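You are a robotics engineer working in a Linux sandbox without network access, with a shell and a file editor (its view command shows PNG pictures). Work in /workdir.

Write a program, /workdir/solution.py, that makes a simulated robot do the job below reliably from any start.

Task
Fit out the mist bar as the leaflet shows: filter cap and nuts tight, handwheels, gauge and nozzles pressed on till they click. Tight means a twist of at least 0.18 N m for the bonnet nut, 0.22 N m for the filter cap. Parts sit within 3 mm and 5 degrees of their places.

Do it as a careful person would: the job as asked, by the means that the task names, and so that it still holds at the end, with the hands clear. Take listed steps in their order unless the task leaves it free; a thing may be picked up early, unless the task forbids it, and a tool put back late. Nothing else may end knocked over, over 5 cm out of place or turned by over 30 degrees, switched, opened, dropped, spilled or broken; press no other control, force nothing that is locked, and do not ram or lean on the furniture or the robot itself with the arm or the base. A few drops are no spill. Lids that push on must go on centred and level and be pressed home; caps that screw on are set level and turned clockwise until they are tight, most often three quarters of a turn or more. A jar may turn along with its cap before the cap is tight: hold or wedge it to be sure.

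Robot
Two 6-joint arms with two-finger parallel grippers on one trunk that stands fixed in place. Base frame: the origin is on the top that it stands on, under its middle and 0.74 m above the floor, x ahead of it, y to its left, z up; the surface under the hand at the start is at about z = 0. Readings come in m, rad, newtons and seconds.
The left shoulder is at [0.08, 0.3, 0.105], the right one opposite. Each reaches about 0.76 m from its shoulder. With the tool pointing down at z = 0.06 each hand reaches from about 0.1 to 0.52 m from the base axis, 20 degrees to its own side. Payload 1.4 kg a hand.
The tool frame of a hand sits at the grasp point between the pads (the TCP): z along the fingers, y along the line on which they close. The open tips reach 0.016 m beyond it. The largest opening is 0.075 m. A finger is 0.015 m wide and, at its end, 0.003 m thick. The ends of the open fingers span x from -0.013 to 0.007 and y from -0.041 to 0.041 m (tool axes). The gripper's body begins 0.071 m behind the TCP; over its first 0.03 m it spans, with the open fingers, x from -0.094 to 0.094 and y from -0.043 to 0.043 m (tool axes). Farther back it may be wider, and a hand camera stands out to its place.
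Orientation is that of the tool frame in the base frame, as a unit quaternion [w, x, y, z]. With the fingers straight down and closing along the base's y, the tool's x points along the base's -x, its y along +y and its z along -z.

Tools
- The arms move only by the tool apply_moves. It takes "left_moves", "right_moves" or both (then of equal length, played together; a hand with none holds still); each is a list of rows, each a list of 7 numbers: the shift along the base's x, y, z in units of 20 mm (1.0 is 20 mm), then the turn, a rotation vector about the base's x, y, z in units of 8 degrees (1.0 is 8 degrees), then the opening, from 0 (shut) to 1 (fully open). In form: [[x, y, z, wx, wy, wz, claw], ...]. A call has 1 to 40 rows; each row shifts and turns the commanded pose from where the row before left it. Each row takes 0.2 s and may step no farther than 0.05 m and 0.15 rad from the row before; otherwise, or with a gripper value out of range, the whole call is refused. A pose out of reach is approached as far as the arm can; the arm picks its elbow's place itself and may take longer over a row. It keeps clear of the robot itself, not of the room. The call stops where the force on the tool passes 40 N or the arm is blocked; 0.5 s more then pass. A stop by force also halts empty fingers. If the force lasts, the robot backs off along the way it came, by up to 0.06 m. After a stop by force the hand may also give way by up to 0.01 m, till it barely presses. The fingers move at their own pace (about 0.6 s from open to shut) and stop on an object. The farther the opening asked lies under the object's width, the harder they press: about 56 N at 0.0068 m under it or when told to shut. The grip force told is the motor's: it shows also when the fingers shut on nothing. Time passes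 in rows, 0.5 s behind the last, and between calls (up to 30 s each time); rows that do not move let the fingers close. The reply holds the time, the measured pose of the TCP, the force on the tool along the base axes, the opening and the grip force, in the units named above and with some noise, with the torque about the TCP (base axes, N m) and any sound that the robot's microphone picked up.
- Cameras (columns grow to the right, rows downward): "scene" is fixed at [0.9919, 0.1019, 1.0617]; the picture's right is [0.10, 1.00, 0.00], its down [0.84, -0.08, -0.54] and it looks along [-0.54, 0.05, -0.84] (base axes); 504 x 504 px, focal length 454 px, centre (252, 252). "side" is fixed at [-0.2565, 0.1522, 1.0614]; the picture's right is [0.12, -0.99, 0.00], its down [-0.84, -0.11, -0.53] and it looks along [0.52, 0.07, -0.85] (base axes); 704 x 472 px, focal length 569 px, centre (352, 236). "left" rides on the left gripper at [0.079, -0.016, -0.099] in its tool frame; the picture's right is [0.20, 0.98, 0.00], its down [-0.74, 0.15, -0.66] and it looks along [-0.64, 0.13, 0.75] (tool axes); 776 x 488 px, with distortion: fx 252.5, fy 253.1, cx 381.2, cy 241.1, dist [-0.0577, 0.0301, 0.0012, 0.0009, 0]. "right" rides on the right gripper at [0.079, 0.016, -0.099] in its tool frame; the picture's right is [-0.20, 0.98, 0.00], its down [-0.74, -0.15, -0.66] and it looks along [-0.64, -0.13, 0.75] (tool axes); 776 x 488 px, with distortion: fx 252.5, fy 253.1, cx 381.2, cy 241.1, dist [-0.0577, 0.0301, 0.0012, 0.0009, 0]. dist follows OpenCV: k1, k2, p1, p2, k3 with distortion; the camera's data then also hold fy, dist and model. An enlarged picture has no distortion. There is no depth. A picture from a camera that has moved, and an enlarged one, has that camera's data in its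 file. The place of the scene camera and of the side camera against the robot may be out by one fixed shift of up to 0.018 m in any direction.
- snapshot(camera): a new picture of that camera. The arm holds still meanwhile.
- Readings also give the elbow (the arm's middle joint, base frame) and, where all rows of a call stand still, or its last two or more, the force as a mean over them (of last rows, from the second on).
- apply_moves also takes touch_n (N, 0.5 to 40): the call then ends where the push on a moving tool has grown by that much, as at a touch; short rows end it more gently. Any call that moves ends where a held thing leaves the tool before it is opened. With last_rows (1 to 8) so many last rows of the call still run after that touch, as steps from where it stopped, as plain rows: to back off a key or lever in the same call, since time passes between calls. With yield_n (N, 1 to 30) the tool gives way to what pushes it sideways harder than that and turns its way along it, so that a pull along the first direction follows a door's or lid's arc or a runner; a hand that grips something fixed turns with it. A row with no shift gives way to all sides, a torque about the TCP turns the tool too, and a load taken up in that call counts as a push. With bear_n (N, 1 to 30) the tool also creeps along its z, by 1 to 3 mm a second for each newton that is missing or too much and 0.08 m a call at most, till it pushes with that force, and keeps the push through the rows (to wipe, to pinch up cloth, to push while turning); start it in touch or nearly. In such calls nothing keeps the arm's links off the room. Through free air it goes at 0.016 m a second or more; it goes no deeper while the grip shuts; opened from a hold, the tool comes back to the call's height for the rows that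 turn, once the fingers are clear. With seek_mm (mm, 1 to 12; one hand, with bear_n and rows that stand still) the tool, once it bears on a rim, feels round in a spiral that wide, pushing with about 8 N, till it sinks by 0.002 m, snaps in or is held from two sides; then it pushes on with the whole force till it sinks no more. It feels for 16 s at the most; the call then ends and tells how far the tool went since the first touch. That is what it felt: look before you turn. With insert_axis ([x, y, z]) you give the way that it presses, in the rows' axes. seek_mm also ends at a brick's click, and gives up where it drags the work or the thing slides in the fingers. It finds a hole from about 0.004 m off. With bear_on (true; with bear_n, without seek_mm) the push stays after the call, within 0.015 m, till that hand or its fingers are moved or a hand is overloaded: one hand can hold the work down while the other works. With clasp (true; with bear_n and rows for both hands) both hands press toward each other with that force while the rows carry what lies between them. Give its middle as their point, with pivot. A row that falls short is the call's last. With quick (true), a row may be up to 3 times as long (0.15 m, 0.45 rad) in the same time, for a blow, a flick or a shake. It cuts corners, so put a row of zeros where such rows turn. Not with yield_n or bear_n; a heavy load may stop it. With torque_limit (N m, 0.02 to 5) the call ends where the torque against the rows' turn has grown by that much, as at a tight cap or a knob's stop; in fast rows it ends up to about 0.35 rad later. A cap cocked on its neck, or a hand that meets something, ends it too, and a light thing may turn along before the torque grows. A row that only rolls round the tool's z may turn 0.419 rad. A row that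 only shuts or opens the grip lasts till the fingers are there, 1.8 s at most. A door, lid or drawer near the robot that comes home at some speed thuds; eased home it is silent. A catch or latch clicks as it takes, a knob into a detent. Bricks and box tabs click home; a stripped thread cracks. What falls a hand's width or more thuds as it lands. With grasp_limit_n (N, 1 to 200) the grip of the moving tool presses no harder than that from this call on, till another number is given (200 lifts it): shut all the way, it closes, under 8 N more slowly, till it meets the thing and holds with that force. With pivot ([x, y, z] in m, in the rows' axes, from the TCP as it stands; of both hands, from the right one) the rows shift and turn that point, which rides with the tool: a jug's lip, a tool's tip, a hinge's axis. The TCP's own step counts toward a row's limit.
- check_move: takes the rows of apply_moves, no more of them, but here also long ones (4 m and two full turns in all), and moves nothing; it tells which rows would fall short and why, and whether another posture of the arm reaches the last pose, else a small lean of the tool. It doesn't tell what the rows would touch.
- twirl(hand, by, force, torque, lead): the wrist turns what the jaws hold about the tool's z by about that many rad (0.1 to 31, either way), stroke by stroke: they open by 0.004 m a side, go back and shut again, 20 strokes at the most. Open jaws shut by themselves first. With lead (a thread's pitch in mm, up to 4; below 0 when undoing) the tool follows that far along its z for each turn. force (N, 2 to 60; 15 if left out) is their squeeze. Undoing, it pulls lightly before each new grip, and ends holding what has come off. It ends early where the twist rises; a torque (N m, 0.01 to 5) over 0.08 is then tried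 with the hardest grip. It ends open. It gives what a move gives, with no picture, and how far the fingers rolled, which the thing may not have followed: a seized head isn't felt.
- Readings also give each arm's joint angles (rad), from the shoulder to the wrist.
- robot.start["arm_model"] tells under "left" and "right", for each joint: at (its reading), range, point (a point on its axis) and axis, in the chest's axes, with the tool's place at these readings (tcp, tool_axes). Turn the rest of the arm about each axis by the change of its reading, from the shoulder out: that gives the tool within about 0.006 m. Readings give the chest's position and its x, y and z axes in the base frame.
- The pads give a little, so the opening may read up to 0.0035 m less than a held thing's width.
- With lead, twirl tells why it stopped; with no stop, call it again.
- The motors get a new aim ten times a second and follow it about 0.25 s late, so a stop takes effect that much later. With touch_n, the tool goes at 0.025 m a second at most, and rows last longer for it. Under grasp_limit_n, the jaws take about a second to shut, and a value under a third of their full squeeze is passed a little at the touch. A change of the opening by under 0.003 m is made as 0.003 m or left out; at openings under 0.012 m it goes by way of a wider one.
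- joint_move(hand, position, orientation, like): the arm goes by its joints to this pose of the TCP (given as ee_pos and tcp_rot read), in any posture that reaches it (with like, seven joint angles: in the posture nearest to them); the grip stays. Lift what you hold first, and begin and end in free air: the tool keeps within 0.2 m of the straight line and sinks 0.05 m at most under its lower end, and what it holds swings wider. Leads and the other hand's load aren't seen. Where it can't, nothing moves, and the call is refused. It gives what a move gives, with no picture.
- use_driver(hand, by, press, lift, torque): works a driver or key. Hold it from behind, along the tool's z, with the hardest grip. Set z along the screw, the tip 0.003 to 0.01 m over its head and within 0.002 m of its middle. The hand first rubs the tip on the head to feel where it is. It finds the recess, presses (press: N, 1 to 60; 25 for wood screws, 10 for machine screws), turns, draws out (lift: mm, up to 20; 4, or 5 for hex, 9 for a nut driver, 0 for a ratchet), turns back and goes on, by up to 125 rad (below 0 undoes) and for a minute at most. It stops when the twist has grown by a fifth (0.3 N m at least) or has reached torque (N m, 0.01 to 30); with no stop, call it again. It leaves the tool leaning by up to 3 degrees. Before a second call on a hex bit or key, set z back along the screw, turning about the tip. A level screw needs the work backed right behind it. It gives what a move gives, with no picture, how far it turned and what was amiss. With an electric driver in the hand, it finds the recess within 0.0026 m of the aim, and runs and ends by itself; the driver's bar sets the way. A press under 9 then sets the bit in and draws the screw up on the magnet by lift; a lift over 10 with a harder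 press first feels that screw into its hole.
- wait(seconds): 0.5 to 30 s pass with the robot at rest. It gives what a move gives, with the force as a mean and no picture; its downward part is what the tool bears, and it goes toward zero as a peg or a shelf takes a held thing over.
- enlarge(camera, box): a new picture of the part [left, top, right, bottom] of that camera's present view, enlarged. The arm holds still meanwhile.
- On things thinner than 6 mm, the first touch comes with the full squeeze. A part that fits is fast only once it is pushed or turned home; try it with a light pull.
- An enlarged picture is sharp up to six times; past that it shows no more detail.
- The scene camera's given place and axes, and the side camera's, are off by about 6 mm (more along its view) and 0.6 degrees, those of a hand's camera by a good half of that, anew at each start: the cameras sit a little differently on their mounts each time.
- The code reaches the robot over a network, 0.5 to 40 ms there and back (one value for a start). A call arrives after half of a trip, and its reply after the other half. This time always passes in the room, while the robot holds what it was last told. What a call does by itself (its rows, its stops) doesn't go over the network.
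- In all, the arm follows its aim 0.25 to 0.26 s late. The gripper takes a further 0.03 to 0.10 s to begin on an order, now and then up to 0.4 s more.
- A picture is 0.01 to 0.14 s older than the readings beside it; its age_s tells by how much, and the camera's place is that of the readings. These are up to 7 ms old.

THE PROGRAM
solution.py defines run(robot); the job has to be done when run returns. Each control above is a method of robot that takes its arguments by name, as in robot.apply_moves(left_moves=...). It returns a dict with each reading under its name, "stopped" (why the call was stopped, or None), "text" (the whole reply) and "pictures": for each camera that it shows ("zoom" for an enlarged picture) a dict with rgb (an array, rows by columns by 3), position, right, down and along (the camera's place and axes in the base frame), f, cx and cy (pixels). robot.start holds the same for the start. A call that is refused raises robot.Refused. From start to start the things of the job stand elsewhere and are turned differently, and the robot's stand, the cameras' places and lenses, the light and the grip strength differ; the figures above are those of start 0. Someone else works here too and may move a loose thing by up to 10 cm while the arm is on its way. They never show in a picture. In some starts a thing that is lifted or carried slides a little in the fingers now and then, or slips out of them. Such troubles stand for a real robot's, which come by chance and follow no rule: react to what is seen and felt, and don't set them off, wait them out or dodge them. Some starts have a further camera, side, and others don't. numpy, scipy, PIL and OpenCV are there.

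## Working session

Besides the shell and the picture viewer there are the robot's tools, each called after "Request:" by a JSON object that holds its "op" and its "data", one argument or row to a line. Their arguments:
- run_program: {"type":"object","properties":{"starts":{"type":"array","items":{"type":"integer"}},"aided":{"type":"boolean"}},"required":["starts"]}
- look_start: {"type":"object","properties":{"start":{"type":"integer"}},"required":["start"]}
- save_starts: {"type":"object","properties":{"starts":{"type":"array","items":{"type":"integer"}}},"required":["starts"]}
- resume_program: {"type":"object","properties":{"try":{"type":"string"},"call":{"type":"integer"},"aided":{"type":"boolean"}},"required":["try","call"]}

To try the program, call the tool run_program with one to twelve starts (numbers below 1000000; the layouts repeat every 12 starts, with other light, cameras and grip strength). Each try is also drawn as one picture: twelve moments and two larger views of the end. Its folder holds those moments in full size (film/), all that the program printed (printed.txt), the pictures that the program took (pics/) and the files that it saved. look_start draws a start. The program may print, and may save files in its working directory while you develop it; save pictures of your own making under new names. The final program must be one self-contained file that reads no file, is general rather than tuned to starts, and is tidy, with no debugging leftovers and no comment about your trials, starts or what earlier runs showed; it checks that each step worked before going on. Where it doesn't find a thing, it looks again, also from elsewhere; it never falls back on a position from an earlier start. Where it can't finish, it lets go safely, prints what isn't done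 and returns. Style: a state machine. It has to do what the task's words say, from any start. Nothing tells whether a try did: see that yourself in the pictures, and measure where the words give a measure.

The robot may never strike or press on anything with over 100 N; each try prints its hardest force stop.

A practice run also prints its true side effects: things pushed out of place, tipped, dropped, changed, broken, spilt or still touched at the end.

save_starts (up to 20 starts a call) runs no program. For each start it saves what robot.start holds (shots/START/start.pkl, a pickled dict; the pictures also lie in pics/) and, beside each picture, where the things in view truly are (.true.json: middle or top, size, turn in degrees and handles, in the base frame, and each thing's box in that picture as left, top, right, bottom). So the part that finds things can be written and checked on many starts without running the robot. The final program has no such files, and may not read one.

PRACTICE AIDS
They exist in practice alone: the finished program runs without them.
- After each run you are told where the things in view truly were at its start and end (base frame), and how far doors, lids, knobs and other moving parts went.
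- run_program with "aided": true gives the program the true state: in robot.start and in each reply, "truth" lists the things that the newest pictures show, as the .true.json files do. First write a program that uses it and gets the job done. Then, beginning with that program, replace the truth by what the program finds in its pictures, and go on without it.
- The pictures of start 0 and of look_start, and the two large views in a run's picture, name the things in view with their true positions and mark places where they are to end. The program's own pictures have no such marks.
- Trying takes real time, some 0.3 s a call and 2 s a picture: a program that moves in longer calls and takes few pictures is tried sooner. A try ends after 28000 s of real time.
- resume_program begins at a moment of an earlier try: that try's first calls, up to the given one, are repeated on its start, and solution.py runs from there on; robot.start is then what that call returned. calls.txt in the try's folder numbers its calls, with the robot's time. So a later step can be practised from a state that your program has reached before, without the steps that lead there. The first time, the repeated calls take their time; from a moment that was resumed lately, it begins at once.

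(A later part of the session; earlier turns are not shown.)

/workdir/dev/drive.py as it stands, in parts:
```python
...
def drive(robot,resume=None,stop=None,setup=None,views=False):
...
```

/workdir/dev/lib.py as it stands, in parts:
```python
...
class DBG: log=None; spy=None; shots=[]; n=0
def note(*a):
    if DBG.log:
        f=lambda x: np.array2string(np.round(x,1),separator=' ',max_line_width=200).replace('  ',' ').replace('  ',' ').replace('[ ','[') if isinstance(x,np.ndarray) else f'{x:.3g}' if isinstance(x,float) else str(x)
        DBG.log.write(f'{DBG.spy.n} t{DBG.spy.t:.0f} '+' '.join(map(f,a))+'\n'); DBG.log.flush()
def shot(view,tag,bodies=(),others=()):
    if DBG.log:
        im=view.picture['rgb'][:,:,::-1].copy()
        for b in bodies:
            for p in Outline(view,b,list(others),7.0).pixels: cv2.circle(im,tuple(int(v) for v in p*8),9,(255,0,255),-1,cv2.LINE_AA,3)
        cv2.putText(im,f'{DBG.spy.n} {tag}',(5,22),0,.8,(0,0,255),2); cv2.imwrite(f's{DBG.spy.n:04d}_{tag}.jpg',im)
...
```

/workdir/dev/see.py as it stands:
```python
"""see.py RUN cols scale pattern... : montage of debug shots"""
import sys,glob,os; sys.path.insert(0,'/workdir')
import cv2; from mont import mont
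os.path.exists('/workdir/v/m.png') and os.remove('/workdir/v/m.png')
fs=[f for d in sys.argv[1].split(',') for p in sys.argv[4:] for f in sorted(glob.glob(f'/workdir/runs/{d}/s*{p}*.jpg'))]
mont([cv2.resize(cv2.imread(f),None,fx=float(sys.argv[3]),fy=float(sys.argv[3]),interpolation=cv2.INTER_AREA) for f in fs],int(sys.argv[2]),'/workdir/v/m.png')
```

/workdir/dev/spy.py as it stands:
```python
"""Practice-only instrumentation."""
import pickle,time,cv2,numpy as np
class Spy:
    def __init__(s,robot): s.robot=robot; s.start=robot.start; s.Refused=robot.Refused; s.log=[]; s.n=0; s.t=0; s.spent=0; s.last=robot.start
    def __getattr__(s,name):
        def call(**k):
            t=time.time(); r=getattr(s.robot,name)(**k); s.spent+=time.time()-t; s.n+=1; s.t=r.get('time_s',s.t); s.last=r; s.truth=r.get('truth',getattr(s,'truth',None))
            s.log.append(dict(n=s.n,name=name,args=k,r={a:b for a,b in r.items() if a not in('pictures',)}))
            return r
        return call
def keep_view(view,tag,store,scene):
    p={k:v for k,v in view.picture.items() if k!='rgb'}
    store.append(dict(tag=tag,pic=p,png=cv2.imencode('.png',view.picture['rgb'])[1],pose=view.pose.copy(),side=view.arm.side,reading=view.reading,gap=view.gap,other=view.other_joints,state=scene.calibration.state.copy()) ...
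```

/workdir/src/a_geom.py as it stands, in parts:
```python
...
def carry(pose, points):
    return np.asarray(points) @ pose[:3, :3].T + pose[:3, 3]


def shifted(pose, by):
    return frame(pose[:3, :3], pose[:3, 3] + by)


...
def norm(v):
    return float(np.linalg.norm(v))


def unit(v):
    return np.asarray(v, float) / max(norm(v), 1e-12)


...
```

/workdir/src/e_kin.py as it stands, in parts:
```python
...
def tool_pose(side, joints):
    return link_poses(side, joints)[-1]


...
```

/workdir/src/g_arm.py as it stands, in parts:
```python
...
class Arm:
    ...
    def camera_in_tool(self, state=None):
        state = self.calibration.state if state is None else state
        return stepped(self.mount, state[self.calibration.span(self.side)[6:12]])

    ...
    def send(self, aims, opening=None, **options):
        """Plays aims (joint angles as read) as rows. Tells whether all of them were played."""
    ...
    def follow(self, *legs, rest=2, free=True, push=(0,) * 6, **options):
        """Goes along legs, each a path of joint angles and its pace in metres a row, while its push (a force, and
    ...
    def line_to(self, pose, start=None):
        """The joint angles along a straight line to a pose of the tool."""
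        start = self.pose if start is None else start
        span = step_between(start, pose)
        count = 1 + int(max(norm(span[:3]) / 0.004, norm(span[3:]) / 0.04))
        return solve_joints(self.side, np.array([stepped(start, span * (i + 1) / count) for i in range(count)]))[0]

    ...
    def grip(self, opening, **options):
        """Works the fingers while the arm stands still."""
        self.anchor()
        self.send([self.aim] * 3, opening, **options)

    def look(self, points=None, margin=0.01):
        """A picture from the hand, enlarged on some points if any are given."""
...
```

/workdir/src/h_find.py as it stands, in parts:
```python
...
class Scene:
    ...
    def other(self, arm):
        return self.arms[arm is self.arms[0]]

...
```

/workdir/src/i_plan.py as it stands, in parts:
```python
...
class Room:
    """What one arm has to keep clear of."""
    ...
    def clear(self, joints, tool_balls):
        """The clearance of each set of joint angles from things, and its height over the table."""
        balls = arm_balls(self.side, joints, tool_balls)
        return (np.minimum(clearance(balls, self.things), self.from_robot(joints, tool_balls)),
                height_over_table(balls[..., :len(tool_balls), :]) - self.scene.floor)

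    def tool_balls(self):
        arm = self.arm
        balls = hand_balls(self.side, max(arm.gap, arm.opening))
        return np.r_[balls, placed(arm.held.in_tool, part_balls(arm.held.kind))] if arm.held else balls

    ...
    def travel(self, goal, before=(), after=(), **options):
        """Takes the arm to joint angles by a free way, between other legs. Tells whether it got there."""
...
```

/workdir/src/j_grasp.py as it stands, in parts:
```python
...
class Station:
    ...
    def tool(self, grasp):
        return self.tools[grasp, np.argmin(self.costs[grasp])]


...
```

```bash
cd /workdir; cut -c1-160 runs/024_start6/log.txt | grep -v '> '
```

```text
96 t232 down [0.2 -0.9 -0.7 -2.3 0.8 -2.6]
97 t234 gap 53.8 width 54.8 force 17.5 [0. 0. 0. 0. -0. -0.]
98 t235 cut short: stopped in row 4 (right hand): the held thing left the tool; the commanded pose is now the measured one []
99 t235 bring 50.7 0.1 [([0.46, 0.058, 0.031], 0, [0.028, 0.034])]
102 t241 bar 0.85 392 slip [-0.3 0.1 0.2]
103 t241 align 50.7 0.1 [([0.46, 0.058, 0.031], 0, [0.028, 0.034])]
104 t241 held 1 0.1 18 [0.5 -0.2 0.8 0.4 49.5 0.1]
104 t241 held 3 0.23 42 [-3.3 0.5 6.5 -7.4 -138. -4.6]
104 t241 seat 0.94 156 [0.8 0.5 1.4]
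104 t241 sight [-2.3 -1. 42.6 -11.6 -7.8] 
106 t244 held 1 0.24 44 [-0.4 1.4 3.2 -13.1 15.1 -6.4]
106 t244 held 3 0.27 39 [-3.1 0.4 7.6 -6.5 134.5 -2.8]
106 t244 seat 0.89 152 [-1.7 -1.7 -0.2]
106 t244 sight [0.1 1.2 28.4 -4.4 -2.7] 
107 t244 enter 50.7 0.1 [([0.46, 0.058, 0.031], 0, [0.028, 0.034])]
108 t245 nudged [-0.7 0.1 26.7 3. 9.1]
109 t247 dipped [0.2 -0.2 12.1 -33.4 30.9] depth 7.44
110 t247 push_home 50.7 0.1 [([0.46, 0.058, 0.031], 0, [0.028, 0.034])]
111 t251 F 0 [0.3 -0.4 3.3 -5.1 -1.6] [0.3 -0.7 -0.8] 
112 t253 F 0 [0.4 -0.5 3. -5.8 -1.3] [0.8 -3.1 -3.3] 
113 t254 F 4 [0.1 -0.7 3. -4.6 -0.1] [0.9 -2.5 -6.7] 
114 t256 F 8 [0.1 -0.5 3.4 -3.8 -1.5] [0.9 -3.3 -10.8] 
115 t258 F 12 [0.1 -0.3 3.8 -4.1 -3.3] [1.1 -2.9 -14.5] 
119 t264 inspect 62.8 0.1 [([0.46, 0.058, 0.031], 0, [0.028, 0.034])]
120 t264 seat 0.57 138 [0.8 1.6 0.4]
120 t264 FITTED sealing ring 
120 t264 real 31 robot 29 cpu 2
```

```bash
cd /workdir; cat > solution.py <<'E'
import sys; sys.path.insert(0,'/workdir/dev')
from drive import *
def experiment(self):
    arm=self.move.arm; sc=self.scene
    def low(): return carry(arm.pose,[(x,y,.016) for x in (-.007,.007) for y in (-.035,.035)])[:,2]*1e3
    def show(tag):
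        v=sc.look(arm,carry(arm.pose,[(0,0,.01)]),.045); shot(v,tag); note(tag,'gap',arm.gap*1e3,arm.reply[arm.side+'_grasp_force'],low(),[(t['centre'],t['tilt'],t['foot_top_z']) for t in (DBG.spy.truth or []) if 'ring' in t['name']])
    above = shifted(self.tool, 0.8 * RISE * UP)
    arm.follow((arm.line_to(above), 0.012), (arm.line_to(shifted(self.tool,-.002*UP), above), 0.008))
    arm.grip(0,grasp_limit_n=200); show('shut')
    arm.go(shifted(arm.pose,.025*UP),.008,free=False); show('up')
    arm.grip(0); show('up')
    for op in (20,26,32,38,44,48,51.5):
        arm.grip(op*1e-3); show(f'o{op}')
    arm.go(shifted(arm.pose,.025*UP),.02,free=False); show('up')
    arm.send([arm.aim]*20); show('later')
Job.experiment=experiment
def run(robot): drive(robot,resume='/workdir/runs/018_start6/c0095_grasp.pkl',setup=lambda job:'experiment')
E
```

```text
(no output)
```

Request:
{"op": "resume_program", "data": {
  "try": "018_start6",
  "call": 95,
  "aided": true
}}

```text
start 6: the program ran to its end; ended at 254 s after 26 calls; force stops 0; side effects: none; picture: runs/025_start6/film.png
truly, at the start (base frame, m): valve cartridge middle [0.599, -0.626, 0.029], turned -43.0 degrees; valve cartridge middle [0.284, -0.382, 0.029], turned -150.0 degrees; valve cartridge middle [0.33, -0.638, 0.029], turned 156.0 degrees; valve cartridge middle [0.484, -0.582, 0.029], turned -95.0 degrees; filter screen middle [0.513, -0.147, 0.031], turned -178.0 degrees; sealing ring middle [0.459, 0.061, 0.031], turned -103.0 degrees; bonnet nut middle [0.256, -0.275, 0.008], turned 88.0 degrees; red handwheel middle [0.143, -0.08, 0.008], turned -80.0 degrees; blue mist nozzle middle [0.139, -0.43, 0.009], turned -106.0 degrees; bonnet nut middle [0.204,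 -0.087, 0.008], turned -101.0 degrees; red handwheel middle [0.261, -0.189, 0.008], turned 118.0 degrees; orange mist nozzle middle [0.577, -0.509, 0.009], turned 42.0 degrees; bonnet nut middle [0.257, -0.462, 0.008], turned 171.0 degrees; red handwheel middle [0.184, -0.204, 0.008], turned -121.0 degrees; orange mist nozzle middle [0.463, -0.364, 0.009], turned -81.0 degrees; bonnet nut middle [0.214, -0.549, 0.008], turned -21.0 degrees
truly, at the end (base frame, m): valve cartridge middle [0.599, -0.626, 0.029], turned -43.0 degrees; valve cartridge middle [0.284, -0.382, 0.029], turned -150.0 degrees; valve cartridge middle [0.33, -0.638, 0.029], turned 156.0 degrees; valve cartridge middle [0.484, -0.582, 0.029], turned -95.0 degrees; filter screen middle [0.35, -0.055, 0.071], turned 173.0 degrees; sealing ring middle [0.457, 0.058, 0.031], turned -102.0 degrees; bonnet nut middle [0.256, -0.275, 0.008], turned 88.0 degrees; red handwheel middle [0.143, -0.08, 0.008], turned -80.0 degrees; blue mist nozzle middle [0.139, -0.43, 0.009], turned -106.0 degrees; bonnet nut middle [0.204, -0.087, 0.008], turned -101.0 degrees; red handwheel middle [0.261, -0.189, 0.008], turned 118.0 degrees; orange mist nozzle middle [0.577, -0.509, 0.009], turned 42.0 degrees; bonnet nut middle [0.257, -0.462, 0.008], turned 171.0 degrees; red handwheel middle [0.184, -0.204, 0.008], turned -121.0 degrees; orange mist nozzle middle [0.463, -0.364, 0.009], turned -81.0 degrees; bonnet nut middle [0.214, -0.549, 0.008], turned -21.0 degrees
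```

```bash
cd /workdir; cut -c1-160 runs/025_start6/log.txt | grep -v '> '
```

```text
98 t234 shut gap 53.4 60 [21.1 21.5 28.1 28.5] [([0.459, 0.059, 0.031], 0, [0.028, 0.034])]
99 t236 cut short: stopped in row 9 (right hand): the held thing left the tool; the commanded pose is now the measured one []
100 t236 up gap 0 46.1 [45.4 46.2 52.4 53.2] [([0.457, 0.057, 0.031], 4, [0.026, 0.036])]
103 t238 up gap 0 46.5 [45.4 46.2 52.4 53.2] [([0.457, 0.058, 0.031], 4, [0.026, 0.036])]
105 t240 o20 gap 19.9 0 [45.4 46.2 52.4 53.2] [([0.457, 0.058, 0.031], 4, [0.026, 0.036])]
107 t241 o26 gap 26.1 0.1 [45.4 46.2 52.4 53.2] [([0.457, 0.058, 0.031], 4, [0.026, 0.036])]
109 t242 o32 gap 32 0.1 [45.4 46.2 52.4 53.2] [([0.457, 0.058, 0.031], 4, [0.026, 0.036])]
111 t244 o38 gap 37.8 0 [45.4 46.2 52.4 53.2] [([0.457, 0.058, 0.031], 4, [0.026, 0.036])]
113 t245 o44 gap 44.1 0.2 [45.4 46.2 52.4 53.2] [([0.457, 0.058, 0.031], 4, [0.026, 0.036])]
115 t246 o48 gap 48 0 [45.4 46.2 52.4 53.2] [([0.457, 0.058, 0.031], 4, [0.026, 0.036])]
117 t248 o51.5 gap 51.9 0 [45.4 46.2 52.4 53.2] [([0.457, 0.058, 0.031], 4, [0.026, 0.036])]
119 t250 up gap 51.9 0 [69.2 70.3 76.2 77.3] [([0.457, 0.058, 0.031], 4, [0.026, 0.036])]
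121 t254 later gap 51.9 0 [69.2 70.3 76.2 77.3] [([0.457, 0.058, 0.031], 4, [0.026, 0.036])]
121 t254 real 27 robot 26 cpu 1
```

```bash
cd /workdir; cat > solution.py <<'E'
import sys; sys.path.insert(0,'/workdir/dev')
from drive import *
def experiment(self):
    arm=self.move.arm; sc=self.scene; L=sc.other(arm); P=self.move.thing.middle
    room=Room(sc,L); ch=np.random.default_rng(0); q=ch.uniform(LOWEST+.1,HIGHEST-.1,(60000,6))
    cam=tool_pose('left',q)@L.camera_in_tool(); d=P-cam[:,:3,3]; dist=np.linalg.norm(d,axis=1); u=d/dist[:,None]
    loc=np.einsum('nji,nj->ni',cam[:,:3,:3],u); fw=unit(self.tool[:3,2]*[1,1,0])
    ok=(loc[:,2]>.75)&(loc[:,1]<-.1)&(u[:,2]>-.35)&(dist<.33)&(np.abs(u@fw)>.55)&(u@fw<0)
    if ok.sum()<5: ok=(loc[:,2]>.75)&(loc[:,1]<-.1)&(u[:,2]>-.35)&(dist<.33)
    q,dist=q[ok],dist[ok]; a,b=room.clear(q,room.tool_balls()); ok=(a>.025)&(b>.02); q=q[ok][np.argsort(dist[ok])]
    for qq in q[:8]:
        if room.travel(qq): break
    def low(): return carry(arm.pose,[(x,y,.016) for x in (-.007,.007) for y in (-.035,.035)])[:,2]*1e3
    def show(tag):
        v=sc.look(L,P,.035); shot(v,tag); note(tag,'gap',arm.gap*1e3,arm.reply[arm.side+'_grasp_force'],low(),[(t['centre'],t['tilt'],t['foot_top_z']) for t in (DBG.spy.truth or []) if 'ring' in t['name']])
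    above = shifted(self.tool, 0.8 * RISE * UP)
    arm.follow((arm.line_to(above), 0.012), (arm.line_to(shifted(self.tool,-.001*UP), above), 0.008))
    show('open')
    arm.grip(0,grasp_limit_n=15); show('shut')
    for i in range(7):
        arm.dip(np.zeros(3),-.002); show('up')
        if arm.gap<.01: break
Job.experiment=experiment
def run(robot): drive(robot,resume='/workdir/runs/018_start6/c0095_grasp.pkl',setup=lambda job:'experiment')
E
```

```text
(no output)
```

Request:
{"op": "resume_program", "data": {
  "try": "018_start6",
  "call": 95,
  "aided": true
}}

```text
start 6: the program ran to its end; ended at 249 s after 20 calls; force stops 0; side effects: mb seal is still touched; picture: runs/026_start6/film.png
truly, at the start (base frame, m): valve cartridge middle [0.599, -0.626, 0.029], turned -43.0 degrees; valve cartridge middle [0.284, -0.382, 0.029], turned -150.0 degrees; valve cartridge middle [0.33, -0.638, 0.029], turned 156.0 degrees; valve cartridge middle [0.484, -0.582, 0.029], turned -95.0 degrees; filter screen middle [0.513, -0.147, 0.031], turned -178.0 degrees; sealing ring middle [0.459, 0.061, 0.031], turned -103.0 degrees; bonnet nut middle [0.256, -0.275, 0.008], turned 88.0 degrees; red handwheel middle [0.143, -0.08, 0.008], turned -80.0 degrees; blue mist nozzle middle [0.139, -0.43, 0.009], turned -106.0 degrees; bonnet nut middle [0.204, -0.087, 0.008], turned -101.0 degrees; red handwheel middle [0.261, -0.189, 0.008], turned 118.0 degrees; orange mist nozzle middle [0.577, -0.509, 0.009], turned 42.0 degrees; bonnet nut middle [0.257, -0.462, 0.008], turned 171.0 degrees; red handwheel middle [0.184, -0.204, 0.008], turned -121.0 degrees; orange mist nozzle middle [0.463, -0.364, 0.009], turned -81.0 degrees; bonnet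 nut middle [0.214, -0.549, 0.008], turned -21.0 degrees
truly, at the end (base frame, m): valve cartridge middle [0.599, -0.626, 0.029], turned -43.0 degrees; valve cartridge middle [0.284, -0.382, 0.029], turned -150.0 degrees; valve cartridge middle [0.33, -0.638, 0.029], turned 156.0 degrees; valve cartridge middle [0.484, -0.582, 0.029], turned -95.0 degrees; filter screen middle [0.35, -0.055, 0.071], turned 173.0 degrees; sealing ring middle [0.459, 0.059, 0.032], turned -102.0 degrees; bonnet nut middle [0.256, -0.275, 0.008], turned 88.0 degrees; red handwheel middle [0.143, -0.08, 0.008], turned -80.0 degrees; blue mist nozzle middle [0.139, -0.43, 0.009], turned -106.0 degrees; bonnet nut middle [0.204, -0.087, 0.008], turned -101.0 degrees; red handwheel middle [0.261, -0.189, 0.008], turned 118.0 degrees; orange mist nozzle middle [0.577, -0.509, 0.009], turned 42.0 degrees; bonnet nut middle [0.257, -0.462, 0.008], turned 171.0 degrees; red handwheel middle [0.184, -0.204, 0.008], turned -121.0 degrees; orange mist nozzle middle [0.463, -0.364, 0.009], turned -81.0 degrees; bonnet nut middle [0.214, -0.549, 0.008], turned -21.0 degrees
```

```bash
cd /workdir; cut -c1-160 runs/026_start6/log.txt | grep -v '> '; python dev/see.py 026_start6 3 .55 ''
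```

```text
99 t237 open gap 68.3 0.1 [22.5 22.9 29.5 29.9] [([0.459, 0.061, 0.031], 0, [0.028, 0.034])]
101 t239 shut gap 53.8 13.1 [22.5 22.9 29.5 29.9] [([0.459, 0.058, 0.031], 1, [0.028, 0.035])]
103 t241 up gap 53.8 13 [22.4 22.9 29.4 29.9] [([0.459, 0.058, 0.031], 1, [0.028, 0.035])]
105 t242 up gap 53.8 13.8 [22.4 22.9 29.4 29.9] [([0.459, 0.058, 0.032], 1, [0.028, 0.035])]
107 t244 up gap 53.8 13.1 [22.4 22.9 29.4 29.9] [([0.459, 0.059, 0.032], 1, [0.028, 0.035])]
109 t245 up gap 53.8 13.6 [22.5 22.9 29.5 29.9] [([0.459, 0.059, 0.032], 1, [0.029, 0.035])]
111 t246 up gap 53.8 13.7 [22.5 22.9 29.5 29.9] [([0.459, 0.059, 0.032], 1, [0.029, 0.035])]
113 t248 up gap 53.8 13.5 [22.7 23.1 29.7 30.1] [([0.459, 0.059, 0.032], 1, [0.029, 0.036])]
115 t249 up gap 53.8 13.3 [23.1 23.4 30.1 30.4] [([0.459, 0.059, 0.032], 1, [0.029, 0.036])]
115 t249 real 26 robot 25 cpu 1
```

```bash
cd /workdir; python dev/see.py 026_start6 2 .8 0099 0115
```

```text
(no output)
```

View /workdir/v/m.png

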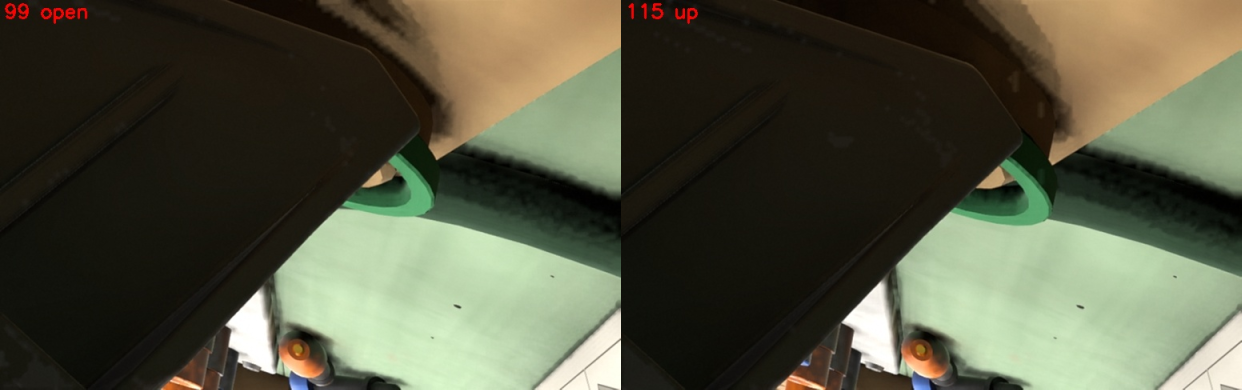

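```bash
cd /workdir && ls && wc -l src/*.py dev/*.py
```

```text
dev
mont.py
pics
runs
shots
solution.py
src
start0
v
    87 src/a_geom.py
   162 src/b_solids.py
   115 src/c_models.py
   260 src/d_view.py
    79 src/e_kin.py
    98 src/f_room.py
   264 src/g_arm.py
   283 src/h_find.py
    99 src/i_plan.py
   173 src/j_grasp.py
    73 src/k_survey.py
   281 src/l_job.py
    71 dev/barmodel.py
    20 dev/cam.py
    28 dev/ckpt.py
    28 dev/drive.py
    50 dev/exp.py
    40 dev/exp2.py
    49 dev/kin.py
    22 dev/lag.py
    28 dev/lib.py
    17 dev/rect.py
    10 dev/rep.py
     6 dev/see.py
    54 dev/shapes.py
    10 dev/sol_exp1.py
    13 dev/spy.py
     9 dev/t1.py
    30 dev/t10.py
    28 dev/t11.py
    27 dev/t12.py
    49 dev/t13.py
    17 dev/t14.py
    12 dev/t15.py
    16 dev/t16.py
    18 dev/t17.py
     8 dev/t18.py
    30 dev/t19.py
    28 dev/t2.py
    17 dev/t20.py
    20 dev/t21.py
     6 dev/t22.py
    26 dev/t23.py
    15 dev/t24.py
    10 dev/t25.py
    16 dev/t26.py
    22 dev/t27.py
     5 dev/t28.py
    16 dev/t29.py
    14 dev/t3.py
    10 dev/t30.py
    22 dev/t31.py
    10 dev/t32.py
    15 dev/t33.py
    24 dev/t4.py
    31 dev/t5.py
    12 dev/t6.py
     6 dev/t7.py
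    23 dev/t8.py
    27 dev/t9.py
    18 dev/topview.py
  3057 total
```

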